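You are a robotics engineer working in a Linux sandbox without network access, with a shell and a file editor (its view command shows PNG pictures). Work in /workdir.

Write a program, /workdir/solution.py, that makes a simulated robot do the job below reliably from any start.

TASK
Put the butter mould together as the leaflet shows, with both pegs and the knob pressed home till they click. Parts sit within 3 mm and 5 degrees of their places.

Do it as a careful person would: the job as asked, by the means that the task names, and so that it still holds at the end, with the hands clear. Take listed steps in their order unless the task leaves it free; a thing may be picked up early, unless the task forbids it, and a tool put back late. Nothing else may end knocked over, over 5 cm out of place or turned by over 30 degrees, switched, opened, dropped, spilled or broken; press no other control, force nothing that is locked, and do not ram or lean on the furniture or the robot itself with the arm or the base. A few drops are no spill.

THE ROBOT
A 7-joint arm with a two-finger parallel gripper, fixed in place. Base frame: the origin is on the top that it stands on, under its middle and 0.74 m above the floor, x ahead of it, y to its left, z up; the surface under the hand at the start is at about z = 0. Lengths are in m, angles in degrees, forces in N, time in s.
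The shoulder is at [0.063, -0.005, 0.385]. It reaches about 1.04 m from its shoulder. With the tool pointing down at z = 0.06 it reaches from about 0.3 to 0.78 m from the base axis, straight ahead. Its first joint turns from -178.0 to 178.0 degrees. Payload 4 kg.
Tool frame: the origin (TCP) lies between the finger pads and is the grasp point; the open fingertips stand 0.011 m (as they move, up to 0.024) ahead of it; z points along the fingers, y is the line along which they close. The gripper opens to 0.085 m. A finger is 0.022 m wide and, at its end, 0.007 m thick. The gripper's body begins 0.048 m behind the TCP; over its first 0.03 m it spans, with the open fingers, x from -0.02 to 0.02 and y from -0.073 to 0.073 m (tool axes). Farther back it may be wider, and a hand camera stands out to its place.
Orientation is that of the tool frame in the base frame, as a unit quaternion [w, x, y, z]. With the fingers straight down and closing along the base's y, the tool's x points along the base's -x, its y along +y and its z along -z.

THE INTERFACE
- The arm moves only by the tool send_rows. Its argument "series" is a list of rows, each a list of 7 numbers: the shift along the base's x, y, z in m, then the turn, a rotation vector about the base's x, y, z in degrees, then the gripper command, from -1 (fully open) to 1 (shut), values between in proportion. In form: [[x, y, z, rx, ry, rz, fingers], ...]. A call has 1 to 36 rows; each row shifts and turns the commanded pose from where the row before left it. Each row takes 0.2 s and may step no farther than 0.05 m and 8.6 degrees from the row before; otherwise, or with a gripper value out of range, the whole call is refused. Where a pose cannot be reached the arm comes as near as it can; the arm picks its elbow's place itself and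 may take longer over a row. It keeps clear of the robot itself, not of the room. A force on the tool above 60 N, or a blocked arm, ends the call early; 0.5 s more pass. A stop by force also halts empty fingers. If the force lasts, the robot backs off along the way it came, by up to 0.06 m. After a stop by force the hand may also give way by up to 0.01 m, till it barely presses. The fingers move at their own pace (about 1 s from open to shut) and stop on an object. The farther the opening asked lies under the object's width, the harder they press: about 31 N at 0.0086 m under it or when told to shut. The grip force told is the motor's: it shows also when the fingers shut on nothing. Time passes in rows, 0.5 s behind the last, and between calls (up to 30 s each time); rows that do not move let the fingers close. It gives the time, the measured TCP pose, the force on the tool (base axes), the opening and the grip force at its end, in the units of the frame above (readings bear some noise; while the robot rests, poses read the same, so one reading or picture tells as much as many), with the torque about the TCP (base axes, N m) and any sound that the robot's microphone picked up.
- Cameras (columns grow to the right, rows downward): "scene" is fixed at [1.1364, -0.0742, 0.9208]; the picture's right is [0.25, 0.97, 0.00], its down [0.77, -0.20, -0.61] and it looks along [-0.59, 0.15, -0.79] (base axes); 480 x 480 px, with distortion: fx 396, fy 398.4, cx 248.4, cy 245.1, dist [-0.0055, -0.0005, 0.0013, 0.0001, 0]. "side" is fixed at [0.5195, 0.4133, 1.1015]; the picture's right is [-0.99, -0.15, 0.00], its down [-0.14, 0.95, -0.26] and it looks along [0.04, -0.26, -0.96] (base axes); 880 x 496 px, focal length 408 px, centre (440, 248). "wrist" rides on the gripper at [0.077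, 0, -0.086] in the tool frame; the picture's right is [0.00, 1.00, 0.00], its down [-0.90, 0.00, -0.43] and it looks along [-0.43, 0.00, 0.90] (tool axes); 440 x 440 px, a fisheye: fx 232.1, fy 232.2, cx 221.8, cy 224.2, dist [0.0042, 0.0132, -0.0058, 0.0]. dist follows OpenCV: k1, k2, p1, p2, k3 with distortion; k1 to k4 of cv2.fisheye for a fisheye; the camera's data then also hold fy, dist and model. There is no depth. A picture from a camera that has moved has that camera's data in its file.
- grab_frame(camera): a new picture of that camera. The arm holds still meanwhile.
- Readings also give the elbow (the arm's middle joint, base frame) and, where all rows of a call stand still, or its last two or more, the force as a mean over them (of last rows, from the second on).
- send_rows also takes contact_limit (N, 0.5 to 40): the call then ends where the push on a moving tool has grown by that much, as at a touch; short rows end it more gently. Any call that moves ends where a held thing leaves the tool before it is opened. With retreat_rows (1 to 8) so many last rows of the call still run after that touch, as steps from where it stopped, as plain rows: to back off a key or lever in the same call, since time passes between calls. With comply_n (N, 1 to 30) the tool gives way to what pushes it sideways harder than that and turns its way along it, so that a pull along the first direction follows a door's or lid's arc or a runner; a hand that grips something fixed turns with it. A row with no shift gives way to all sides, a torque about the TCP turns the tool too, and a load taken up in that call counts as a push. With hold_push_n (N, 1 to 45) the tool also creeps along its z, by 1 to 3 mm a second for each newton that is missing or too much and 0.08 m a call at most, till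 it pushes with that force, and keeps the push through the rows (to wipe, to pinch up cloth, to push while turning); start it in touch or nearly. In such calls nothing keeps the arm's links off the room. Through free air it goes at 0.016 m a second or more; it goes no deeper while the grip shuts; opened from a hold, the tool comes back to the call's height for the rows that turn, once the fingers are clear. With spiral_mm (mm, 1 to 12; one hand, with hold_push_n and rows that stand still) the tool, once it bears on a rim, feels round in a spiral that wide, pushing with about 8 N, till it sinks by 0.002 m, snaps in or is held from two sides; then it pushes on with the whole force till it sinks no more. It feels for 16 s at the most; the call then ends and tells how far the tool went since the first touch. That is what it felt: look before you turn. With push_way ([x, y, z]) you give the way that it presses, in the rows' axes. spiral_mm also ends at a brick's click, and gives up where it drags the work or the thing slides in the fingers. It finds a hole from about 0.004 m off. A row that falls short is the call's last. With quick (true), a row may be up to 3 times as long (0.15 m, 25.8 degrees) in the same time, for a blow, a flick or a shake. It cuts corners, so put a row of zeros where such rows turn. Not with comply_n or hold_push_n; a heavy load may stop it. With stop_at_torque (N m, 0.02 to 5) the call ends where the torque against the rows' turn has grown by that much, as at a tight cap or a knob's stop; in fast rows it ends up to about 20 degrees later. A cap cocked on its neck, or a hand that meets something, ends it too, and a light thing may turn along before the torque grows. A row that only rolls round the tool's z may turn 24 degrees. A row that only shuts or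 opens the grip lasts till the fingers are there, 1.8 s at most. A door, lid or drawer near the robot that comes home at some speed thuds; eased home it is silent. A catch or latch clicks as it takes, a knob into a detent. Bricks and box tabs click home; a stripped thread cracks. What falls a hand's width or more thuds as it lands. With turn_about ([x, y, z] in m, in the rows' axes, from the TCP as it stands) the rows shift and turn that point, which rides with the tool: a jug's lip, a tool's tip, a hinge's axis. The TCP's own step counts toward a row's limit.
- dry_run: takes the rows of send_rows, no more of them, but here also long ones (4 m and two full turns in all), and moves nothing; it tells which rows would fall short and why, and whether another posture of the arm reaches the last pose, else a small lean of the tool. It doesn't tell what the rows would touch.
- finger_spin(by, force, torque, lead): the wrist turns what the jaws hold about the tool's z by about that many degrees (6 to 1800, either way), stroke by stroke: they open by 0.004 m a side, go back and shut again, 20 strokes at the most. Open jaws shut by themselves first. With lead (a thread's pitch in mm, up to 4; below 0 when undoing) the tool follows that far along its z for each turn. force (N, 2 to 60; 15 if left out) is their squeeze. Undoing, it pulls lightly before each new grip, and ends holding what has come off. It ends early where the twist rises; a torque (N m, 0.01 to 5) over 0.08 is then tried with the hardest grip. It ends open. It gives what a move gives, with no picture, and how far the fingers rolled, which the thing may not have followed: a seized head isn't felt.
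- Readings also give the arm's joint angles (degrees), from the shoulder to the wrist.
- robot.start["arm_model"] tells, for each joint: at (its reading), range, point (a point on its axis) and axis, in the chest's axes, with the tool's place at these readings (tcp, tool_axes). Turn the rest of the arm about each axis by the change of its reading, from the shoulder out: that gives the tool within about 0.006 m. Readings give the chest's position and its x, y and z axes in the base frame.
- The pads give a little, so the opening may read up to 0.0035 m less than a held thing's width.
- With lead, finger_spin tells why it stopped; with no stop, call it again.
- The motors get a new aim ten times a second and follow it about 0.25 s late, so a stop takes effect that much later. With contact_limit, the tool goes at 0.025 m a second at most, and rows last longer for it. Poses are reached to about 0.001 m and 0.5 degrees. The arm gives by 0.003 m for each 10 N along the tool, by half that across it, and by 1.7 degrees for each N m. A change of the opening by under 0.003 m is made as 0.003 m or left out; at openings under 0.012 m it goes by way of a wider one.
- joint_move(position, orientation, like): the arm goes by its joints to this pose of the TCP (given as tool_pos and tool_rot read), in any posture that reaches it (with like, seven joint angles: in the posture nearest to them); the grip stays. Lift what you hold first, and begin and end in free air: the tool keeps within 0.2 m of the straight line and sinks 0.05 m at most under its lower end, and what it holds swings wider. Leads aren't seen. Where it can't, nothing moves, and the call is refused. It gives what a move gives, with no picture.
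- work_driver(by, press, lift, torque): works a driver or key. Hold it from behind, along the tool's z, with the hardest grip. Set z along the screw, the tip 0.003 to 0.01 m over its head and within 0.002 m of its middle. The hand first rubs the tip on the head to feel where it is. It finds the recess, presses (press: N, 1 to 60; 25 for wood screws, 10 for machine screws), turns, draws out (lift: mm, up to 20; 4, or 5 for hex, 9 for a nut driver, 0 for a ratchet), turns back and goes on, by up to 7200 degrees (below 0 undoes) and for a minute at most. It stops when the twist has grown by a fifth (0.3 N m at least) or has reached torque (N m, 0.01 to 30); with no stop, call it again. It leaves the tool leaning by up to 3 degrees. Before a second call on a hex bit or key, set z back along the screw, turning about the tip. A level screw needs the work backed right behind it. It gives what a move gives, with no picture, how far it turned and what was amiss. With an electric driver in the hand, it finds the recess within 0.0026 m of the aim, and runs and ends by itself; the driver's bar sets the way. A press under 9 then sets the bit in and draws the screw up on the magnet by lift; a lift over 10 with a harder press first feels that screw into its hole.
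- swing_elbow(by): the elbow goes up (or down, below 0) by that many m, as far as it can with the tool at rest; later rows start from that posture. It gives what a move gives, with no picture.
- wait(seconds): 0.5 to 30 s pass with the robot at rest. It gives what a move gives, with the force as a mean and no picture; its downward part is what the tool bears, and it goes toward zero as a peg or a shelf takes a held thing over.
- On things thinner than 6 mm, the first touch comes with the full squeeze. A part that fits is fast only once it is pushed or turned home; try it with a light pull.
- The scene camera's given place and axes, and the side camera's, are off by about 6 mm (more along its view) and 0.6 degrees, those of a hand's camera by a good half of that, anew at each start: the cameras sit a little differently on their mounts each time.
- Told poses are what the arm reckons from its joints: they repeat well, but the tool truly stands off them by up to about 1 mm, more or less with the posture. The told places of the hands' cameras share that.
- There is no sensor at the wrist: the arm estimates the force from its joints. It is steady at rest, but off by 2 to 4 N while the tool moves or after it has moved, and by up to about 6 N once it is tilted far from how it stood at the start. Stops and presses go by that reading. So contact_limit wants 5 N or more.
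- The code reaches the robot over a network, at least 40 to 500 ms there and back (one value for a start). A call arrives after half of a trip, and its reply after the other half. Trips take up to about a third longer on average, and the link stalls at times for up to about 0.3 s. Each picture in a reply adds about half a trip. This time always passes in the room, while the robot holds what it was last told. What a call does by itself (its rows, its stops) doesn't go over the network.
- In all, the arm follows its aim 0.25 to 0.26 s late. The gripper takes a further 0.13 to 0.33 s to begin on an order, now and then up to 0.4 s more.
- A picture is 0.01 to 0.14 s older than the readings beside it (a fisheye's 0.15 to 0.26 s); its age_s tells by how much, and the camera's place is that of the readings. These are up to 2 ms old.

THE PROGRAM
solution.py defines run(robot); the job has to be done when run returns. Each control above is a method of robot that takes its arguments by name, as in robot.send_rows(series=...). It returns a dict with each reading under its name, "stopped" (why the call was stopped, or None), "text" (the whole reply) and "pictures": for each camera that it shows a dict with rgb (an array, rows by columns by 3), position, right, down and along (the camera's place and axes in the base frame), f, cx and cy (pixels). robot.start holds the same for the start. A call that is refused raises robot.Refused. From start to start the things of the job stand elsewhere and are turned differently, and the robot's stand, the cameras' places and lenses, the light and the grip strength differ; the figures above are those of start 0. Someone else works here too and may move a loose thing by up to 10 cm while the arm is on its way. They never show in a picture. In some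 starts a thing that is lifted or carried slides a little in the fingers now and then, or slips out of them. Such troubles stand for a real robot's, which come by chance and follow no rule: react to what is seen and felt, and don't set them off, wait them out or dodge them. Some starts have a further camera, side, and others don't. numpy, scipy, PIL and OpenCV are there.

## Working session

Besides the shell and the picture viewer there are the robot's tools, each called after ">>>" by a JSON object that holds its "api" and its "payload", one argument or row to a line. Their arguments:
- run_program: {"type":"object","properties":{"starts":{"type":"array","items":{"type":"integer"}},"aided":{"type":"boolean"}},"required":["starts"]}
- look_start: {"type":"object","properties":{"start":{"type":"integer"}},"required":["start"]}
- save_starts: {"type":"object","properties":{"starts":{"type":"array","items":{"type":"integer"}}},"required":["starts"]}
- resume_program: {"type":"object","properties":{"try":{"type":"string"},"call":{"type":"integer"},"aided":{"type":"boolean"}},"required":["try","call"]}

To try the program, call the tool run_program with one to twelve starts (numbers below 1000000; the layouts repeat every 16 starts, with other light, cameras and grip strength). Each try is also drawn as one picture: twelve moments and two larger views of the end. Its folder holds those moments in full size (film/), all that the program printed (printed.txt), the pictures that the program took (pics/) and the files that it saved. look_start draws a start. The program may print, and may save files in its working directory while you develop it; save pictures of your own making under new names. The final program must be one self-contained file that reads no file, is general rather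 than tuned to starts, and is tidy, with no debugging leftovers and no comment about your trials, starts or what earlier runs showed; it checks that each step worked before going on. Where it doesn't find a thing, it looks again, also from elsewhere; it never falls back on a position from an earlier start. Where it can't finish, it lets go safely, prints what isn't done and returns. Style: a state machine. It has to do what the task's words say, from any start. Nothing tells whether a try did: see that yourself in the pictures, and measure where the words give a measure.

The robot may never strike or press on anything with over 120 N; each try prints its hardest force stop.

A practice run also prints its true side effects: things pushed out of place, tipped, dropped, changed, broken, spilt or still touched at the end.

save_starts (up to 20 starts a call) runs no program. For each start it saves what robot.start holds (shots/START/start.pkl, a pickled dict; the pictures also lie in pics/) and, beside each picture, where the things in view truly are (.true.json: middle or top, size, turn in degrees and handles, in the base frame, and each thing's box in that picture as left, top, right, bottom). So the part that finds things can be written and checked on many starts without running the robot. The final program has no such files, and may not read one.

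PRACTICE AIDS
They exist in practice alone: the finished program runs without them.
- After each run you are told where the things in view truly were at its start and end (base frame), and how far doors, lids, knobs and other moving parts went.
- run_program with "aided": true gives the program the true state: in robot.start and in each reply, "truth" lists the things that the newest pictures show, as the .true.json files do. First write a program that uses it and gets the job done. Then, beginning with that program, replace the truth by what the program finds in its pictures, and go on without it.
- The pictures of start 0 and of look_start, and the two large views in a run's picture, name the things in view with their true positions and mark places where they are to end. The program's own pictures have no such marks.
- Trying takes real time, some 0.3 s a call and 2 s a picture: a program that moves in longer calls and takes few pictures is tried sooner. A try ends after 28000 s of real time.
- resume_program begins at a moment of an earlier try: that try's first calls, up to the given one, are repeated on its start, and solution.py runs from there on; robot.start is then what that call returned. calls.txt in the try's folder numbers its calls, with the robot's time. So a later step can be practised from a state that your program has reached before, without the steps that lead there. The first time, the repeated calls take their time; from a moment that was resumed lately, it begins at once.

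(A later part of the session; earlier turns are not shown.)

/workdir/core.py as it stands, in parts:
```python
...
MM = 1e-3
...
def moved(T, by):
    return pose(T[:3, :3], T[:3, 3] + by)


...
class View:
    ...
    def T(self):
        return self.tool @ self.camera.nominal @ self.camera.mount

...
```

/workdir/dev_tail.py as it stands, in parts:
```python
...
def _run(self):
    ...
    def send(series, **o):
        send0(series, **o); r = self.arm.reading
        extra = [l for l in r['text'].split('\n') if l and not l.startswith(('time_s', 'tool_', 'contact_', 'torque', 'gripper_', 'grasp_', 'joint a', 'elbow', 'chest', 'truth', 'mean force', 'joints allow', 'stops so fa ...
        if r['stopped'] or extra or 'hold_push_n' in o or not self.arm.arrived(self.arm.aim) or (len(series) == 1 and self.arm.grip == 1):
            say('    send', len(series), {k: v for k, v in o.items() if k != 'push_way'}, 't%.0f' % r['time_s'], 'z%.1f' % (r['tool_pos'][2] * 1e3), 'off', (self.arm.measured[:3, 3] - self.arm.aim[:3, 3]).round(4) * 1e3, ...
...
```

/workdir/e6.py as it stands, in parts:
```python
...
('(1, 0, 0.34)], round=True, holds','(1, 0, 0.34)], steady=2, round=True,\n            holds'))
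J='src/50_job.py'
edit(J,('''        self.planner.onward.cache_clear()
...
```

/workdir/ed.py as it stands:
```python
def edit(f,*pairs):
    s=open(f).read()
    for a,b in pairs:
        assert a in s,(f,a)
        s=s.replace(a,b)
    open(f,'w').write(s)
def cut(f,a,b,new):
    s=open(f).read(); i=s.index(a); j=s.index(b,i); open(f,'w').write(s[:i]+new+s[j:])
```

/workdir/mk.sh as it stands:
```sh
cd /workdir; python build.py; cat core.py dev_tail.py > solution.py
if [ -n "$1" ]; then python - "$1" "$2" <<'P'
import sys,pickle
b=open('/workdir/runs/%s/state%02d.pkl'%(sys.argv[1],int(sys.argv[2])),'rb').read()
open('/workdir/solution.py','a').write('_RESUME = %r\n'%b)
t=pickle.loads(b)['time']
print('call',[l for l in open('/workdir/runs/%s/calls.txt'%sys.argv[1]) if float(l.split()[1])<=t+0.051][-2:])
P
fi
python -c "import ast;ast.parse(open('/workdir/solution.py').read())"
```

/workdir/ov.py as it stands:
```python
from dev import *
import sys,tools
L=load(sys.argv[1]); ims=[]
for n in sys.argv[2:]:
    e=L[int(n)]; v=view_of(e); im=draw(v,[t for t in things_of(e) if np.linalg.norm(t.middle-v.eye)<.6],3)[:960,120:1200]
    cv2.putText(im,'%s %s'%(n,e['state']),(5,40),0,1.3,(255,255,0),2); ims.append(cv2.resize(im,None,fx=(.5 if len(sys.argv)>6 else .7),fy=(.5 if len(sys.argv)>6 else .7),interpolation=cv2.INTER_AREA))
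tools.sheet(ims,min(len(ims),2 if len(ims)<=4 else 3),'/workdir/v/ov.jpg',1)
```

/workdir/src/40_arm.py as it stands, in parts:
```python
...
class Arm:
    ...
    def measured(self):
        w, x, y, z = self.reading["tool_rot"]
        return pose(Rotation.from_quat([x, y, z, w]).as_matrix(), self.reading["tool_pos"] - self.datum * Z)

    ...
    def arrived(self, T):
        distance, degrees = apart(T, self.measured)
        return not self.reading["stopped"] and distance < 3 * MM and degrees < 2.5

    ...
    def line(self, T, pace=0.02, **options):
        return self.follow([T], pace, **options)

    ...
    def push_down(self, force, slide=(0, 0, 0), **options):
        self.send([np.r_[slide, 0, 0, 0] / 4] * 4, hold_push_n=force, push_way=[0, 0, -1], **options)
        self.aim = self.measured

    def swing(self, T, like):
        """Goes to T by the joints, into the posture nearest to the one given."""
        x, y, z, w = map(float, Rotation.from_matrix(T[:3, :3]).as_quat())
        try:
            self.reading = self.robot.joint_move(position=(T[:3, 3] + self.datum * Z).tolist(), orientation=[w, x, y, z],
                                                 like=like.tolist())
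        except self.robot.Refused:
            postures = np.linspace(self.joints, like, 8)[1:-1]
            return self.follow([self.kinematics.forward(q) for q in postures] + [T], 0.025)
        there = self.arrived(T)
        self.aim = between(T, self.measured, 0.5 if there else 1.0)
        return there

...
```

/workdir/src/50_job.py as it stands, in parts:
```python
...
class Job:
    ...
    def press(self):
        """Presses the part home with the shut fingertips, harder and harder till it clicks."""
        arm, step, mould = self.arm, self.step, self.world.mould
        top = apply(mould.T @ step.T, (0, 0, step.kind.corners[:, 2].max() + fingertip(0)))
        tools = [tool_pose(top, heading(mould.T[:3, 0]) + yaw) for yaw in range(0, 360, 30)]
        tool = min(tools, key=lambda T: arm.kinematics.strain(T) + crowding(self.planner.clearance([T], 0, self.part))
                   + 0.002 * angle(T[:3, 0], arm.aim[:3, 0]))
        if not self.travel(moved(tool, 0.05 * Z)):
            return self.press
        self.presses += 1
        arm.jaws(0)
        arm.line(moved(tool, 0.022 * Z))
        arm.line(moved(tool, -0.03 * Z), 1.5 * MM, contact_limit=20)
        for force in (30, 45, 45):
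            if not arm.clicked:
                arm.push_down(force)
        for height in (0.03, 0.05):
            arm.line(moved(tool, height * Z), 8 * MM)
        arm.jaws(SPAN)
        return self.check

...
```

```bash
cd /workdir; python - <<'E'
from ed import *
edit('src/40_arm.py',('''    def swing(self, T, like):''','''    def press(self, T, force):
        """Bears down toward T by small steps, making up for how the arm gives sideways, till a click or this force."""
        for _ in range(25):
            off = T[:3, 3] - self.measured[:3, 3]
            if self.clicked or self.force[2] > force or off[2] > 0 or np.linalg.norm(off[:2]) > 6 * MM:
                break
            step = np.r_[0.8 * off[:2], -2 * MM]
            self.send([np.r_[step / 2, 0, 0, 0]] * 2)
            if self.reading["stopped"]:
                self.aim = self.measured
                break
            self.aim = moved(self.aim, step)

    def swing(self, T, like):'''))
edit('src/50_job.py',('''        arm.line(moved(tool, 0.022 * Z))
        arm.line(moved(tool, -0.03 * Z), 1.5 * MM, contact_limit=20)
        for force in (30, 45, 45):
            if not arm.clicked:
                arm.push_down(force)
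        for height in (0.03, 0.05):
            arm.line(moved(tool, height * Z), 8 * MM)
''','''        arm.line(moved(tool, 0.022 * Z))
        arm.line(tool, 1.5 * MM, contact_limit=6)
        arm.press(moved(tool, -3 * MM * Z), 48)
        for height in (0.03, 0.05):
            arm.line(moved(tool, height * Z), 8 * MM)
'''))
edit('dev_tail.py',("if r['stopped'] or extra or","if r['stopped'] or extra or len(series) == 2 and r['contact_force'][2] > 15 or"),("or not self.arm.arrived(self.arm.aim) or","or len(series) != 2 and not self.arm.arrived(self.arm.aim) or"))
E
sh mk.sh; grep -n "^inspect" -B12 -A5 runs/024_start116/log.txt runs/024_start118/log.txt | cut -d/ -f3- | cut -c1-200; grep -n "SLID" -B3 -A8 runs/024_start116/log.txt runs/024_start115/log.txt | cut -d/ -f3- | cut -c1-160
```

```text
log.txt-191-carry peg t496.6 pic 82
log.txt-192-    stance 1.1 tilt 0 early 8
log.txt-193-align peg t501.7 pic 82
log.txt-194-    hole [-0.54 -0.39]
log.txt-195-    hole [-0.48 -0.37]
log.txt-196-    held 
log.txt-197-insert peg t507.2 pic 85
log.txt-198-    lowered [-0.48 -0.37] to 19.8: 20.0
log.txt-199-    lowered [0. 0.] to 8.0: 10.1
log.txt-200-    at [-0.2 -0.1 10.1 -0.3  0.1  0. ]
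log.txt-201-release peg t514.0 pic 85
log.txt-202-check peg t519.9 pic 85
log.txt:203:inspect peg t519.9 pic 86
log.txt-204-    recog 1.35 spot [399.  54.  80.] 6 views (array([401.,  54., 108.]), 'on mould', array([-96.,  -0., 108.]), 'up', array([-0., -0.,  1.])) []
log.txt-205-    cpu 18.5
log.txt-206-assess peg t532.5 pic 92
log.txt-207-    in_place True 0.5 mm 0.2 deg 
log.txt-208-press peg t532.5 pic 92
--
log.txt-301-    part  [ 0.1  0.   0.  -0.  -0.  -0. ] 
log.txt-302-carry knob t928.0 pic 124
log.txt-303-    stance 0.0 tilt 0 early -0
log.txt-304-align knob t936.5 pic 124
log.txt-305-    held 
log.txt-306-insert knob t942.0 pic 127
log.txt-307-    lowered [0. 0.] to -0.0: 1.4
log.txt-308-    at [-0.2 -0.2  1.4 -0.1 -0.1  0.3]
log.txt-309-release knob t945.9 pic 127
log.txt-310-check knob t951.4 pic 127
log.txt-311-    in_place False 2.7 mm 0.1 deg 
log.txt-312-    in_place False 5.3 mm 0.1 deg 
log.txt:313:inspect knob t951.4 pic 128
log.txt-314-    recog 1.30 spot [481.  10.  91.] 6 views (array([479.,  11., 138.]), 'on mould', array([ -1.,  -0., 138.]), 'up', array([ 0.01, -0.03,  1.  ])) []
log.txt-315-    cpu 21.7
log.txt-316-assess knob t968.6 pic 134
log.txt-317-    in_place True 0.6 mm 1.6 deg 
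log.txt-318-press knob t968.6 pic 134
log.txt-65-carry long side t225.2 pic 36
log.txt-66-    stance 0.2 tilt 0 early 0
log.txt-67-align long side t231.5 pic 36
log.txt:68:    part SLID [ 0.1 -0.1  6.9 -0.   0.  -0. ] 
log.txt-69-    held 
log.txt-70-carry long side t231.5 pic 37
log.txt-71-    stance 0.0 tilt 0 early 0
log.txt-72-align long side t234.0 pic 37
log.txt-73-    held 
log.txt-74-insert long side t239.0 pic 40
log.txt-75-    send 17 {'contact_limit': 8} t244 z99.0 off [-1.  -0.4  5.4] F [ 0.1 -0.3 -1.3] w12.0 STOP row 16: touch 
log.txt-76-    lowered [0. 0.] to -3.0: 2.4
--
log.txt-13-grasp carved block t124.8 pic 16
log.txt-14-    send 1 {} t134 z36.7 off [0.3 0.2 0.4] F [-0.4  0.6  0.4] w50.8  
log.txt-15-lift carved block t134.1 pic 16
log.txt:16:    part SLID [ 0.4 -0.1  7.2  0.   0.1 -0.1] 
log.txt-17-carry carved block t138.9 pic 18
log.txt-18-    stance 0.0 tilt 0 early -0
log.txt-19-align carved block t144.2 pic 18
log.txt-20-    held 
log.txt-21-insert carved block t150.4 pic 21
log.txt-22-    lowered [0. 0.] to -0.0: 1.3
log.txt-23-    at [-0.2 -0.5  1.3  0.2  0.3 -0.2]
log.txt-24-release carved block t153.9 pic 21
--
log.txt-273-carry collar t863.1 pic 112
log.txt-274-    stance 0.6 tilt 0 early 4
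log.txt-275-align collar t869.2 pic 112
log.txt:276:    part SLID [ 0.   0.   3.5 -0.  -0.   0. ] 
log.txt-277-    mould True [-0.91 -0.28  0.22 -0.1 ]
log.txt-278-    held 
log.txt-279-carry collar t869.2 pic 113
log.txt-280-    stance 0.1 tilt 0 early 0
log.txt-281-align collar t872.5 pic 113
log.txt-282-    held 
log.txt-283-insert collar t878.7 pic 116
log.txt-284-    send 25 {'contact_limit': 8} t886 z131.5 off [0.5 0.1 3.1] F [ 0.5 -0.9  0.3] w30.7 STOP row 25: touch 
```

>>> {"api": "run_program", "payload": {
  "starts": [119,120,121,122,123,124,125,126],
  "aided": false
}}

```text
start 119: the program ran to its end; ended at 921 s after 470 calls; force stops 0; side effects: none; picture: runs/027_start119/film.png
truly, at the start (base frame, m): butter mould base middle [0.478, 0.156, 0.045], turned 134.0 degrees; long side middle [0.66, -0.092, 0.04], turned 123.0 degrees; short end middle [0.751, -0.034, 0.037], turned 123.0 degrees; long side middle [0.706, -0.063, 0.04], turned 123.0 degrees; short end middle [0.796, -0.004, 0.037], turned 123.0 degrees; carved block middle [0.332, 0.347, 0.018], turned -124.0 degrees; plunger middle [0.261, 0.566, 0.044], turned -159.0 degrees; yoke middle [0.245, 0.295, 0.022], turned 135.0 degrees; stop collar middle [0.26, 0.38, 0.014], turned -97.0 degrees; yoke peg middle [0.415, 0.442, 0.009], turned -38.0 degrees; yoke peg middle [0.421, 0.404, 0.017], turned 137.0 degrees; plunger knob middle [0.221, 0.431, 0.023], turned -173.0 degrees; slotted board middle [0.728, -0.048, 0.009], turned 123.0 degrees; leaflet middle [0.412, -0.283, 0.133], turned 136.0 degrees
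truly, at the end (base frame, m): butter mould base middle [0.478, 0.156, 0.045], turned 134.0 degrees; long side middle [0.501, 0.179, 0.058], turned 134.0 degrees; short end middle [0.517, 0.117, 0.061], turned -136.0 degrees; long side middle [0.455, 0.135, 0.058], turned 134.0 degrees; short end middle [0.44, 0.197, 0.061], turned -136.0 degrees; carved block middle [0.478, 0.157, 0.036], turned -46.0 degrees; plunger middle [0.479, 0.157, 0.09], turned 134.0 degrees; yoke middle [0.478, 0.156, 0.096], turned 133.0 degrees; stop collar middle [0.478, 0.157, 0.108], turned -97.0 degrees; yoke peg middle [0.412, 0.226, 0.097], turned 86.0 degrees; yoke peg middle [0.545, 0.087, 0.097], turned 2.0 degrees; plunger knob middle [0.479, 0.157, 0.137], turned 165.0 degrees; butter board middle [0.308, 0.357, 0.013], turned 135.0 degrees; slotted board middle [0.728, -0.048, 0.009], turned 123.0 degrees
The butter mould is put together.
| | | | | | | | lay_down locate | | | | t921 MB 339

start 120: the program ran to its end; ended at 1004 s after 532 calls; force stops 0; side effects: none; picture: runs/027_start120/film.png
truly, at the start (base frame, m): butter mould base middle [0.532, 0.04, 0.045], turned 133.0 degrees; long side middle [0.694, -0.206, 0.04], turned 131.0 degrees; short end middle [0.776, -0.135, 0.037], turned 131.0 degrees; long side middle [0.735, -0.17, 0.04], turned 131.0 degrees; short end middle [0.817, -0.099, 0.037], turned 131.0 degrees; carved block middle [0.415, 0.199, 0.018], turned 130.0 degrees; plunger middle [0.299, 0.295, 0.052], turned 135.0 degrees; yoke middle [0.281, 0.189, 0.022], turned 135.0 degrees; stop collar middle [0.423, 0.365, 0.006], turned 66.0 degrees; yoke peg middle [0.453, 0.315, 0.011], turned 13.0 degrees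; yoke peg middle [0.588, 0.294, 0.009], turned 180.0 degrees; plunger knob middle [0.34, 0.415, 0.023], turned 124.0 degrees; butter board middle [0.343, 0.251, 0.013], turned 135.0 degrees
truly, at the end (base frame, m): butter mould base middle [0.532, 0.04, 0.045], turned 133.0 degrees; long side middle [0.555, 0.062, 0.058], turned 133.0 degrees; short end middle [0.57, -0.001, 0.061], turned -137.0 degrees; long side middle [0.509, 0.018, 0.058], turned 133.0 degrees; short end middle [0.494, 0.081, 0.061], turned 43.0 degrees; carved block middle [0.532, 0.04, 0.036], turned 133.0 degrees; plunger middle [0.533, 0.04, 0.09], turned 133.0 degrees; yoke middle [0.532, 0.04, 0.096], turned 133.0 degrees; stop collar middle [0.533, 0.04, 0.108], turned 60.0 degrees; yoke peg middle [0.597, -0.03, 0.098], turned -63.0 degrees; yoke peg middle [0.466, 0.11, 0.098], turned 34.0 degrees; plunger knob middle [0.533, 0.04, 0.137], turned 96.0 degrees; butter board middle [0.343, 0.251, 0.013], turned 135.0 degrees; slotted board middle [0.755, -0.153, 0.009], turned 131.0 degrees
The butter mould is put together.
| | | | | | | | lay_down locate | locate locate lay_down locate | inspect | | t1004 MB 418

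start 121: the program ran to its end; ended at 953 s after 483 calls; force stops 0; side effects: none; picture: runs/027_start121/film.png
truly, at the start (base frame, m): butter mould base middle [0.516, -0.05, 0.045], turned 135.0 degrees; long side middle [0.702, -0.269, 0.04], turned 128.0 degrees; short end middle [0.787, -0.202, 0.037], turned 128.0 degrees; long side middle [0.745, -0.235, 0.04], turned 128.0 degrees; short end middle [0.829, -0.169, 0.037], turned 128.0 degrees; carved block middle [0.38, 0.16, 0.018], turned 175.0 degrees; plunger middle [0.263, 0.358, 0.044], turned 139.0 degrees; yoke middle [0.281, 0.118, 0.022], turned 135.0 degrees; stop collar middle [0.455, 0.242, 0.013], turned 146.0 degrees; yoke peg middle [0.509, 0.183, 0.012], turned 14.0 degrees; yoke peg middle [0.409, 0.342, 0.009], turned -93.0 degrees; plunger knob middle [0.386, 0.369, 0.015], turned -150.0 degrees; butter board middle [0.343, 0.18, 0.013], turned 135.0 degrees; slotted board middle [0.766, -0.219, 0.009], turned 128.0 degrees
truly, at the end (base frame, m): butter mould base middle [0.516, -0.05, 0.045], turned 135.0 degrees; long side middle [0.539, -0.027, 0.058], turned 135.0 degrees; short end middle [0.557, -0.089, 0.061], turned -135.0 degrees; long side middle [0.494, -0.072, 0.058], turned 135.0 degrees; short end middle [0.477, -0.01, 0.061], turned 45.0 degrees; carved block middle [0.516, -0.05, 0.036], turned 135.0 degrees; plunger middle [0.516, -0.05, 0.09], turned 135.0 degrees; yoke middle [0.516, -0.049, 0.096], turned 135.0 degrees; stop collar middle [0.516, -0.049, 0.108], turned 150.0 degrees; yoke peg middle [0.448, 0.018, 0.097], turned 89.0 degrees; yoke peg middle [0.584, -0.117, 0.098], turned -168.0 degrees; plunger knob middle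 [0.516, -0.05, 0.137], turned -105.0 degrees; butter board middle [0.343, 0.18, 0.013], turned 135.0 degrees; slotted board middle [0.766, -0.219, 0.009], turned 128.0 degrees
The butter mould is put together.
| | | | | | | | lay_down locate | | inspect | | t953 MB 430

start 122: the program ran to its end; ended at 1207 s after 587 calls; force stops 0; side effects: none; picture: runs/027_start122/film.png
truly, at the start (base frame, m): butter mould base middle [0.522, 0.037, 0.045], turned 129.0 degrees; long side middle [0.691, -0.18, 0.04], turned 128.0 degrees; short end middle [0.777, -0.114, 0.037], turned 128.0 degrees; long side middle [0.734, -0.147, 0.04], turned 128.0 degrees; short end middle [0.819, -0.08, 0.037], turned 128.0 degrees; carved block middle [0.387, 0.207, 0.018], turned 135.0 degrees; plunger middle [0.255, 0.409, 0.044], turned 26.0 degrees; yoke middle [0.281, 0.189, 0.022], turned 135.0 degrees; stop collar middle [0.388, 0.356, 0.014], turned 47.0 degrees; yoke peg middle [0.575, 0.311, 0.009], turned 21.0 degrees; yoke peg middle [0.402, 0.288, 0.017], turned 57.0 degrees; plunger knob middle [0.305, 0.301, 0.023], turned -28.0 degrees; slotted board middle [0.755, -0.13, 0.009], turned 128.0 degrees
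truly, at the end (base frame, m): butter mould base middle [0.522, 0.037, 0.045], turned 129.0 degrees; long side middle [0.547, 0.058, 0.058], turned 129.0 degrees; short end middle [0.558, -0.006, 0.061], turned -141.0 degrees; long side middle [0.498, 0.018, 0.058], turned 129.0 degrees; short end middle [0.487, 0.081, 0.061], turned 39.0 degrees; carved block middle [0.523, 0.037, 0.036], turned 129.0 degrees; plunger middle [0.522, 0.038, 0.09], turned -51.0 degrees; yoke middle [0.522, 0.038, 0.096], turned 129.0 degrees; stop collar middle [0.522, 0.037, 0.108], turned 39.0 degrees; yoke peg middle [0.462, 0.112, 0.097], turned -71.0 degrees; yoke peg middle [0.583, -0.037, 0.097], turned 95.0 degrees; plunger knob middle [0.522, 0.038, 0.137], turned -149.0 degrees; butter board middle [0.343, 0.251, 0.013], turned 135.0 degrees; slotted board middle [0.755, -0.13, 0.009], turned 128.0 degrees
The butter mould is put together.
| | | | | align insert | align align insert | | lay_down locate | inspect | | recover inspect inspect | t1207 MB 501

start 123: the program ran to its end; ended at 1090 s after 517 calls; force stops 0; side effects: none; picture: runs/027_start123/film.png
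truly, at the start (base frame, m): butter mould base middle [0.482, 0.149, 0.045], turned 140.0 degrees; long side middle [0.676, -0.094, 0.04], turned 140.0 degrees; short end middle [0.745, -0.012, 0.037], turned 140.0 degrees; long side middle [0.71, -0.053, 0.04], turned 140.0 degrees; short end middle [0.78, 0.03, 0.037], turned 140.0 degrees; carved block middle [0.349, 0.319, 0.018], turned 134.0 degrees; plunger middle [0.182, 0.483, 0.044], turned -134.0 degrees; yoke middle [0.243, 0.303, 0.022], turned 134.0 degrees; stop collar middle [0.348, 0.405, 0.014], turned 32.0 degrees; yoke peg middle [0.429, 0.358, 0.031], turned 134.0 degrees; yoke peg middle [0.51, 0.421, 0.009], turned 22.0 degrees; plunger knob middle [0.333, 0.468, 0.023], turned -125.0 degrees; butter board middle [0.306, 0.364, 0.013], turned 134.0 degrees
truly, at the end (base frame, m): butter mould base middle [0.482, 0.149, 0.045], turned 140.0 degrees; long side middle [0.503, 0.174, 0.058], turned 140.0 degrees; short end middle [0.525, 0.113, 0.061], turned -130.0 degrees; long side middle [0.461, 0.125, 0.058], turned 140.0 degrees; short end middle [0.439, 0.186, 0.061], turned -130.0 degrees; carved block middle [0.482, 0.149, 0.036], turned 140.0 degrees; plunger middle [0.482, 0.15, 0.09], turned 140.0 degrees; yoke middle [0.482, 0.149, 0.096], turned 140.0 degrees; stop collar middle [0.482, 0.149, 0.108], turned 33.0 degrees; yoke peg middle [0.555, 0.087, 0.097], turned 139.0 degrees; yoke peg middle [0.409, 0.211, 0.097], turned -35.0 degrees; plunger knob middle [0.482, 0.15, 0.137], turned -119.0 degrees; butter board middle [0.306, 0.364, 0.013], turned 134.0 degrees; slotted board middle [0.728, -0.032, 0.009], turned 140.0 degrees
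The butter mould is put together.
| | | | | | | | | locate locate inspect | inspect | inspect | t1090 MB 411

start 124: the program ran to its end; ended at 990 s after 492 calls; force stops 0; side effects: none; picture: runs/027_start124/film.png
truly, at the start (base frame, m): butter mould base middle [0.481, 0.127, 0.045], turned 135.0 degrees; long side middle [0.65, -0.09, 0.04], turned 128.0 degrees; short end middle [0.735, -0.023, 0.037], turned 128.0 degrees; long side middle [0.693, -0.057, 0.04], turned 128.0 degrees; short end middle [0.778, 0.01, 0.037], turned 128.0 degrees; carved block middle [0.378, 0.306, 0.018], turned 165.0 degrees; plunger middle [0.252, 0.562, 0.044], turned -158.0 degrees; yoke middle [0.245, 0.295, 0.022], turned 135.0 degrees; stop collar middle [0.374, 0.489, 0.006], turned 41.0 degrees; yoke peg middle [0.447, 0.394, 0.017], turned 18.0 degrees; yoke peg middle [0.406, 0.435, 0.011], turned -32.0 degrees; plunger knob middle [0.093, 0.393, 0.015], turned -80.0 degrees; butter board middle [0.308, 0.357, 0.013], turned 135.0 degrees
truly, at the end (base frame, m): butter mould base middle [0.481, 0.127, 0.045], turned 135.0 degrees; long side middle [0.504, 0.15, 0.058], turned 135.0 degrees; short end middle [0.521, 0.088, 0.061], turned 45.0 degrees; long side middle [0.459, 0.105, 0.058], turned 135.0 degrees; short end middle [0.442, 0.167, 0.061], turned -135.0 degrees; carved block middle [0.481, 0.127, 0.036], turned 135.0 degrees; plunger middle [0.481, 0.128, 0.09], turned 135.0 degrees; yoke middle [0.481, 0.127, 0.096], turned 135.0 degrees; stop collar middle [0.481, 0.127, 0.108], turned 47.0 degrees; yoke peg middle [0.413, 0.195, 0.098], turned 79.0 degrees; yoke peg middle [0.549, 0.059, 0.097], turned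 166.0 degrees; plunger knob middle [0.481, 0.128, 0.137], turned -59.0 degrees; butter board middle [0.308, 0.357, 0.013], turned 135.0 degrees; slotted board middle [0.714, -0.04, 0.009], turned 128.0 degrees
The butter mould is put together.
| | | | | | | | lay_down locate | lay_down locate | | | t990 MB 343

start 125: the program ran to its end; ended at 1202 s after 516 calls; force stops 0; side effects: none; picture: runs/027_start125/film.png
truly, at the start (base frame, m): butter mould base middle [0.428, 0.168, 0.045], turned 135.0 degrees; long side middle [0.587, -0.105, 0.04], turned 141.0 degrees; short end middle [0.654, -0.02, 0.037], turned 141.0 degrees; long side middle [0.62, -0.063, 0.04], turned 141.0 degrees; short end middle [0.688, 0.022, 0.037], turned 141.0 degrees; carved block middle [0.281, 0.313, 0.018], turned 135.0 degrees; plunger middle [0.193, 0.401, 0.052], turned 135.0 degrees; yoke middle [0.175, 0.295, 0.022], turned 135.0 degrees; stop collar middle [0.322, 0.473, 0.006], turned -142.0 degrees; yoke peg middle [0.296, 0.392, 0.017], turned 69.0 degrees; yoke peg middle [0.35, 0.4, 0.017], turned 139.0 degrees; plunger knob middle [0.155, 0.536, 0.015], turned -146.0 degrees; butter board middle [0.237, 0.357, 0.013], turned 135.0 degrees
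truly, at the end (base frame, m): butter mould base middle [0.428, 0.168, 0.045], turned 135.0 degrees; long side middle [0.451, 0.19, 0.058], turned 135.0 degrees; short end middle [0.468, 0.128, 0.061], turned -135.0 degrees; long side middle [0.405, 0.145, 0.058], turned 135.0 degrees; short end middle [0.388, 0.207, 0.061], turned -135.0 degrees; carved block middle [0.428, 0.168, 0.036], turned 135.0 degrees; plunger middle [0.429, 0.168, 0.09], turned 135.0 degrees; yoke middle [0.428, 0.168, 0.096], turned 135.0 degrees; stop collar middle [0.429, 0.167, 0.108], turned -150.0 degrees; yoke peg middle [0.496, 0.1, 0.097], turned -32.0 degrees; yoke peg middle [0.36, 0.235, 0.098], turned 30.0 degrees; plunger knob middle [0.429, 0.168, 0.137], turned -111.0 degrees; butter board middle [0.237, 0.357, 0.013], turned 135.0 degrees; slotted board middle [0.637, -0.041, 0.009], turned 141.0 degrees
The butter mould is put together.
| | | | | | | | lay_down locate | lay_down locate | inspect | | t1202 MB 459

start 126: the program ran to its end; ended at 1190 s after 593 calls; force stops 0; side effects: none; picture: runs/027_start126/film.png
truly, at the start (base frame, m): butter mould base middle [0.441, 0.099, 0.045], turned 53.0 degrees; long side middle [0.698, -0.118, 0.04], turned 128.0 degrees; short end middle [0.783, -0.052, 0.037], turned 128.0 degrees; long side middle [0.741, -0.085, 0.04], turned 128.0 degrees; short end middle [0.826, -0.018, 0.037], turned 128.0 degrees; carved block middle [0.387, 0.278, 0.018], turned 135.0 degrees; plunger middle [0.245, 0.416, 0.05], turned -40.0 degrees; yoke middle [0.281, 0.26, 0.022], turned 135.0 degrees; stop collar middle [0.516, 0.339, 0.01], turned -124.0 degrees; yoke peg middle [0.422, 0.449,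 0.009], turned -25.0 degrees; yoke peg middle [0.425, 0.422, 0.011], turned 98.0 degrees; plunger knob middle [0.314, 0.524, 0.015], turned 6.0 degrees; leaflet middle [0.418, -0.334, 0.133], turned 145.0 degrees; slotted board middle [0.762, -0.068, 0.009], turned 128.0 degrees
truly, at the end (base frame, m): butter mould base middle [0.391, 0.025, 0.045], turned 53.0 degrees; long side middle [0.417, 0.006, 0.058], turned 54.0 degrees; short end middle [0.358, -0.021, 0.061], turned -36.0 degrees; long side middle [0.365, 0.044, 0.058], turned 54.0 degrees; short end middle [0.424, 0.07, 0.061], turned -36.0 degrees; carved block middle [0.391, 0.025, 0.036], turned 53.0 degrees; plunger middle [0.391, 0.025, 0.09], turned -126.0 degrees; yoke middle [0.391, 0.025, 0.096], turned 53.0 degrees; stop collar middle [0.391, 0.025, 0.108], turned -69.0 degrees; yoke peg middle [0.448, 0.102, 0.097], turned -85.0 degrees; yoke peg middle [0.334, -0.052, 0.098], turned -18.0 degrees; plunger knob middle [0.391, 0.025, 0.137], turned 47.0 degrees; leaflet middle [0.418, -0.334, 0.133], turned 145.0 degrees; butter board middle [0.343, 0.322, 0.013], turned 135.0 degrees
The butter mould is put together.
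calibrate | | | | | | align insert inspect lay_down locate align insert | align | lay_down locate | inspect | | | t1190 MB 428
```

```bash
cd /workdir; grep -h "snap" runs/027_start12[0145]/log.txt | cut -c1-150; echo; s=runs/027_start122/log.txt; n=$(grep -n "^lift short end" $s | tail -1 | cut -d: -f1); sed -n "$n,$((n+75))p" $s | cut -c1-170
```

```text
    send 2 {} t635 z144.5 off [ 3.5 -0.3  6.1] F [ 0.7  1.1 12.1] w0.0  heard: snap
    send 2 {} t835 z144.0 off [2.4 1.4 6. ] F [ 0.3  1.6 15.2] w0.0  heard: snap
    send 2 {} t996 z174.7 off [1.  0.5 5. ] F [-1.   3.4 16.2] w0.0  heard: snap
    send 2 {} t654 z144.7 off [1.5 0.8 2.9] F [0.6 0.2 8.4] w0.0  heard: snap
    send 2 {} t751 z143.7 off [1.2 0.4 2.7] F [0.7 0.8 7.3] w0.0  heard: snap
    send 2 {} t944 z174.9 off [0.9 0.  3.3] F [-0.5  0.  11.5] w0.0  heard: snap
    send 2 {} t677 z143.0 off [0.8 0.6 2.5] F [1.  2.3 9.8] w0.0  heard: snap
    send 2 {} t838 z144.0 off [ 0.9 -0.3  1.6] F [ 1.4 -0.4  8.8] w0.0  heard: snap
    send 2 {} t982 z174.7 off [2.  1.  7.1] F [ 2.6 -1.5 19.4] w0.0  heard: snap
    send 2 {} t774 z142.7 off [1.4 0.5 2.3] F [-2.  -1.   8.9] w0.0  heard: snap
    send 2 {} t971 z143.8 off [1.2 1.4 3.3] F [-2.4 -1.1 12.5] w0.0  heard: snap
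    send 2 {} t1192 z174.5 off [1.3 1.1 6.8] F [-1.   0.  22.6] w0.0  heard: snap

lift short end t353.6 pic 52
    part  [0.1 0.  0.  0.  0.1 0.1] 
carry short end t357.9 pic 54
    stance 3.0 tilt 15 early 0
align short end t367.2 pic 54
    held 
insert short end t372.5 pic 57
    send 6 {'contact_limit': 8} t383 z98.7 off [ 0.1 -0.1  7. ] F [ 1.3 -1.   0.4] w12.0 STOP row 4: touch 
    lowered [0. 0.] to -3.0: 4.0
    send 4 {'hold_push_n': 10, 'spiral_mm': 3} t400 z98.3 off [ 0.3  0.7 -0.4] F [ 0.8 -1.   8.2] w12.0  the tool went since the first touch: [0.0002, 0.0005, -0.0006]
    send 6 {'contact_limit': 8} t403 z98.3 off [-0.3  0.1  6.6] F [ 2.6 -1.6 -0.6] w12.0 STOP row 4: touch 
    lowered [0. 0.] to -3.0: 3.6
    at [-1.1  2.8 98.3  0.3  0.   0.6]
align short end t407.5 pic 57
    part  [ 0.6  0.1  0.2  0.  -0.   0.2] 
    held 
insert short end t413.5 pic 60
    send 6 {'contact_limit': 8} t424 z98.2 off [0.6 0.3 6.1] F [0.2 0.  0.5] w12.0 STOP row 4: touch 
    lowered [0. 0.] to -3.0: 3.1
    send 4 {'hold_push_n': 10, 'spiral_mm': 3} t442 z97.6 off [-1.6 -0.8 -0.6] F [2.6 1.7 9.7] w12.0  the tool went since the first touch: [-0.0016, -0.0005, -0.0007]
    send 5 {'contact_limit': 8} t444 z97.5 off [-0.6 -0.6  5.4] F [-0.5  0.4  0.8] w12.0 STOP row 4: touch 
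    lowered [0. 0.] to -3.0: 2.4
    at [-1.1  0.   2.5  0.1  0.2 -0.1]
release short end t444.2 pic 60
check short end t450.4 pic 60
    in_place True 0.8 mm 0.3 deg 
end_step short end t450.4 pic 61
begin_step short end t450.4 pic 61
choose short end t450.4 pic 61
locate plunger t450.4 pic 61
    track plunger 1.55 [254. 408.  44.] by [-2. -1. -1.] tilt 0.0
assess plunger t457.5 pic 63
plan_grip plunger t457.5 pic 63
    plan 1.7 direct True w16 open 26 tilt 0 tcp [ 0.  0. 79.]
approach plunger t457.5 pic 63
grasp plunger t467.1 pic 64
    send 1 {} t476 z79.4 off [-0.1  0.3  0.1] F [ 1.5 -0.2  0.9] w15.9  
lift plunger t476.2 pic 64
    part  [-0.4  0.1 -0.1 -0.2 -0.2  0. ] 
carry plunger t480.7 pic 66
    stance 0.2 tilt 0 early 0
align plunger t487.2 pic 66
    held 
insert plunger t492.5 pic 69
    send 32 {'contact_limit': 8} t496 z169.5 off [ 1.  -0.4 44.3] F [-0.1 -1.2 -0.4] w15.9 STOP row 7: touch 
    lowered [0. 0.] to 0.0: 44.3
    send 4 {'hold_push_n': 10, 'spiral_mm': 3} t508 z163.5 off [-0.2 -1.2 -6. ] F [-0.8 -0.7  0.9] w15.9 STOP row 4: it sank and bears again, or is held from two sides th
    send 25 {'contact_limit': 8} t511 z163.1 off [ 0.   0.  37.9] F [-1.6 -1.5  0.5] w15.9 STOP row 4: touch 
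    lowered [0. 0.] to 0.0: 37.9
    at [ 0.3  0.1 83.7  0.1 -0.2  0.2]
align plunger t513.8 pic 69
    part SLID [-5.7  0.  -0.  -0.1 14.8  0. ] 
    held 
carry plunger t513.8 pic 70
    stance 0.4 tilt 15 early 0
align plunger t517.6 pic 70
    part  [-6.1 -0.   0.1 -0.  15.5  0.2] 
    held 
insert plunger t524.6 pic 73
    send 33 {'contact_limit': 8} t533 z124.6 off [-0.3  0.9  3.7] F [-0.9 -0.6  0.5] w15.9 STOP row 33: touch 
    lowered [0. 0.] to -3.0: 0.7
    at [-1.2  0.6  0.7  0.2  0.3 -0.3]
release plunger t533.2 pic 73
check plunger t541.2 pic 73
    in_place True 0.4 mm 0.5 deg 
end_step plunger t541.2 pic 74
begin_step plunger t541.2 pic 74
choose plunger t541.2 pic 74
locate yoke t541.2 pic 74
    track yoke 1.55 [280. 188.  22.] by [0. 0. 0.] tilt 0.0
assess yoke t548.5 pic 76
    board butter board [-1.35  4.49 -0.2 ]
    track collar 0.83 [388. 355.  14.] by [0. 0. 0.] tilt 0.0
    track peg 0.35 [401. 287.  18.] by [0. 0. 0.] tilt 89.6
plan_grip yoke t548.5 pic 76
    plan 1.7 direct True w50 open 60 tilt 0 tcp [ 0.  0. -8.]
```

```bash
cd /workdir; s=runs/027_start126/log.txt; head -8 $s | cut -c1-150; n=$(grep -n "^locate plunger" $s | head -1 | cut -d: -f1); sed -n "$n,$((n+100))p" $s | cut -c1-200
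```

```text
survey  t0.0 pic 0
    cpu 35.9
calibrate  t28.6 pic 7
    mould True [-89.11  -5.84  -0.72   0.03]
    mount [-0.26  0.76  1.46 -0.15  0.4  -0.04] datum 0.00 missing []
calibrate  t95.6 pic 13
    mount [-0.28 -0.45  0.68 -0.22  0.36 -0.03] datum -0.42 missing []
begin_step  t140.4 pic 19
locate plunger t439.9 pic 64
    track plunger 1.47 [247. 416.  51.] by [-1.  2. -0.] tilt 5.9
assess plunger t447.3 pic 66
plan_grip plunger t447.3 pic 66
    plan 1.8 direct True w16 open 26 tilt 2 tcp [ 2.  0. 79.]
approach plunger t447.3 pic 66
grasp plunger t457.2 pic 67
    send 1 {} t466 z86.7 off [-0.3  0.2  0.2] F [0.3 0.4 0.5] w15.9  
lift plunger t466.0 pic 67
    part SLID [-0.6  0.1 18.5 -0.1 -0.   0. ] 
carry plunger t470.4 pic 69
    stance 0.3 tilt 8 early 0
align plunger t476.9 pic 69
    mould True [-0.01  0.98  0.04 -0.01]
    held 
insert plunger t481.9 pic 72
    send 32 {'contact_limit': 8} t486 z178.6 off [ 0.5 -0.2 35.5] F [0.7 0.4 1. ] w15.9 STOP row 12: touch 
    lowered [0. 0.] to 0.0: 35.5
    send 4 {'hold_push_n': 10, 'spiral_mm': 3} t495 z149.1 off [-11.7 -17.8 -29.5] F [-0.4  0.8  0.2] w15.9 STOP row 4: it sank and bears again, or is held from two sides the tool went since the first
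    send 6 {'contact_limit': 8} t500 z149.6 off [-0.8 -0.8  6.5] F [-0.3 -2.6  2.2] w15.9 STOP row 4: touch 
    lowered [0. 0.] to 0.0: 6.5
    at [-0.2  0.3 83.   0.1  0.1  0.3]
align plunger t504.5 pic 72
    part  [-0.7  0.1 18.5 -0.1 -0.   0. ] 
    held 
insert plunger t510.6 pic 75
    send 31 {'contact_limit': 8} t517 z161.2 off [-0.2 -1.  18.1] F [ 0.5 -0.6 -0.8] w15.9 STOP row 22: touch 
    lowered [0. 0.] to 0.0: 18.1
    send 4 {'hold_push_n': 10, 'spiral_mm': 3} t522 z140.9 off [-10.4 -13.2 -20.3] F [-0.1 -1.3 -0.1] w15.9 STOP row 4: it sank and bears again, or is held from two sides the tool went since the first
    at [ 9.4  0.2 -1.5  0.2  4.9  1.2]
release plunger t522.0 pic 75
check plunger t533.4 pic 75
inspect plunger t533.4 pic 76
    recog 0.82 spot [392.  24.  80.] 6 views (array([378.,   9.,  98.]), 'on mould', array([-20.,   1.,  98.]), 'up', array([1.  , 0.01, 0.04])) []
    cpu 26.0
assess plunger t550.9 pic 82
    in_place False 22.2 mm 87.9 deg 
plan_grip plunger t550.9 pic 82
    plan 29.7 direct False w16 open 26 tilt 17 tcp [-17.   0.  57.]
    cpu 13.2
approach plunger t550.9 pic 82
grasp plunger t585.7 pic 83
    send 1 {} t594 z115.0 off [-0.   0.6  0.2] F [2.1 0.9 1.5] w15.9  
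lift plunger t594.3 pic 83
    part  [-0.5  0.1  1.   0.   0.4  0.1] 
carry plunger t598.6 pic 85
    stance 28.2 tilt 15 early 0
lay_down plunger t598.6 pic 85
    send 26 {'contact_limit': 6} t610 z34.0 off [ 0.9 -0.4 19.9] F [ 0.9  1.9 -0.5] w15.9 STOP row 18: touch 
locate plunger t616.1 pic 85
    track plunger 1.52 [561. 190.  25.] by [-0.  0. -1.] tilt 121.5
assess plunger t626.1 pic 87
plan_grip plunger t626.1 pic 87
    plan 16.4 direct True w16 open 26 tilt 62 tcp [18.  0. 72.]
approach plunger t626.1 pic 87
    swing True [ 55.  51.   0. 147. -49. -73. -15.] [  15.7   74.   -57.9  144.8  -53.7 -117.5   18.3] None w85.3
grasp plunger t641.6 pic 88
    send 1 {} t650 z25.5 off [-0.2  0.1  0.4] F [-1.6  1.3 -1.8] w15.9  
lift plunger t650.2 pic 88
    part  [-0.4  0.  -0.3 -0.   0.1  0.1] 
carry plunger t654.8 pic 90
    swing True [ 27.  44.   0.  77.  25. 114.  25.] [ 43.1  46.5  30.7  78.   14.9 108.   41. ] None w15.9
    stance 7.5 tilt 60 early 0
align plunger t669.5 pic 90
    held 
insert plunger t674.7 pic 93
    lowered [0. 0.] to 0.0: 0.3
    at [ 0.3 -0.4  0.3 -0.  -0.2  0.1]
release plunger t682.8 pic 93
check plunger t690.8 pic 93
    in_place True 0.7 mm 0.2 deg 
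end_step plunger t690.8 pic 94
begin_step plunger t690.8 pic 94
choose plunger t690.8 pic 94
locate yoke t690.8 pic 94
    track yoke 1.51 [281. 260.  22.] by [ 0. -0.  0.] tilt 0.0
assess yoke t700.8 pic 96
plan_grip yoke t700.8 pic 96
    plan 1.7 direct True w50 open 60 tilt 0 tcp [ 0.  0. -8.]
approach yoke t700.8 pic 96
grasp yoke t709.0 pic 97
    send 1 {} t718 z36.2 off [-0.1  0.5  0.2] F [-0.4  1.7  1.6] w49.9  
lift yoke t717.9 pic 97
    part  [-0.2 -0.  -0.   0.  -0.1  0. ] 
carry yoke t722.4 pic 99
    stance 1.2 tilt 0 early 5
align yoke t728.3 pic 99
    mould True [-0.93  0.02 -0.2   0.02]
    part SLID [-0.2 -0.   3.5  0.  -0.1  0. ] 
    held 
carry yoke t731.7 pic 102
    stance 0.7 tilt 0 early 5
align yoke t734.7 pic 102
    held 
insert yoke t739.6 pic 105
    lowered [0. 0.] to 5.0: 4.1
    at [-0.2  0.3 -4.1  0.2 -0.3  0.2]
release yoke t746.9 pic 105
check yoke t754.2 pic 105
    in_place True 0.8 mm 0.4 deg 
end_step yoke t754.2 pic 106
```

```bash
cd /workdir; cat h2.py; python ov.py 027_start126 67 68 69 71 72 74
```

```text
from dev import *
import sys,tools
ims=[]
for arg in sys.argv[1:]:
    run,sel=arg.split(':'); L=load(run)
    for n in map(int,sel.split(',')):
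        e=L[n]; v=view_of(e); k=KINDS[e['part']]; im=cv2.resize(e['image'][...,::-1],None,fx=3,fy=3,interpolation=cv2.INTER_CUBIC)
        im=np.ascontiguousarray(im[480:960,500:830]); cv2.putText(im,'%s:%d'%(run[-2:],n),(5,25),0,.8,(255,255,0),2); ims.append(im)
tools.sheet(ims,6,'/workdir/v/ov.jpg',1)
```

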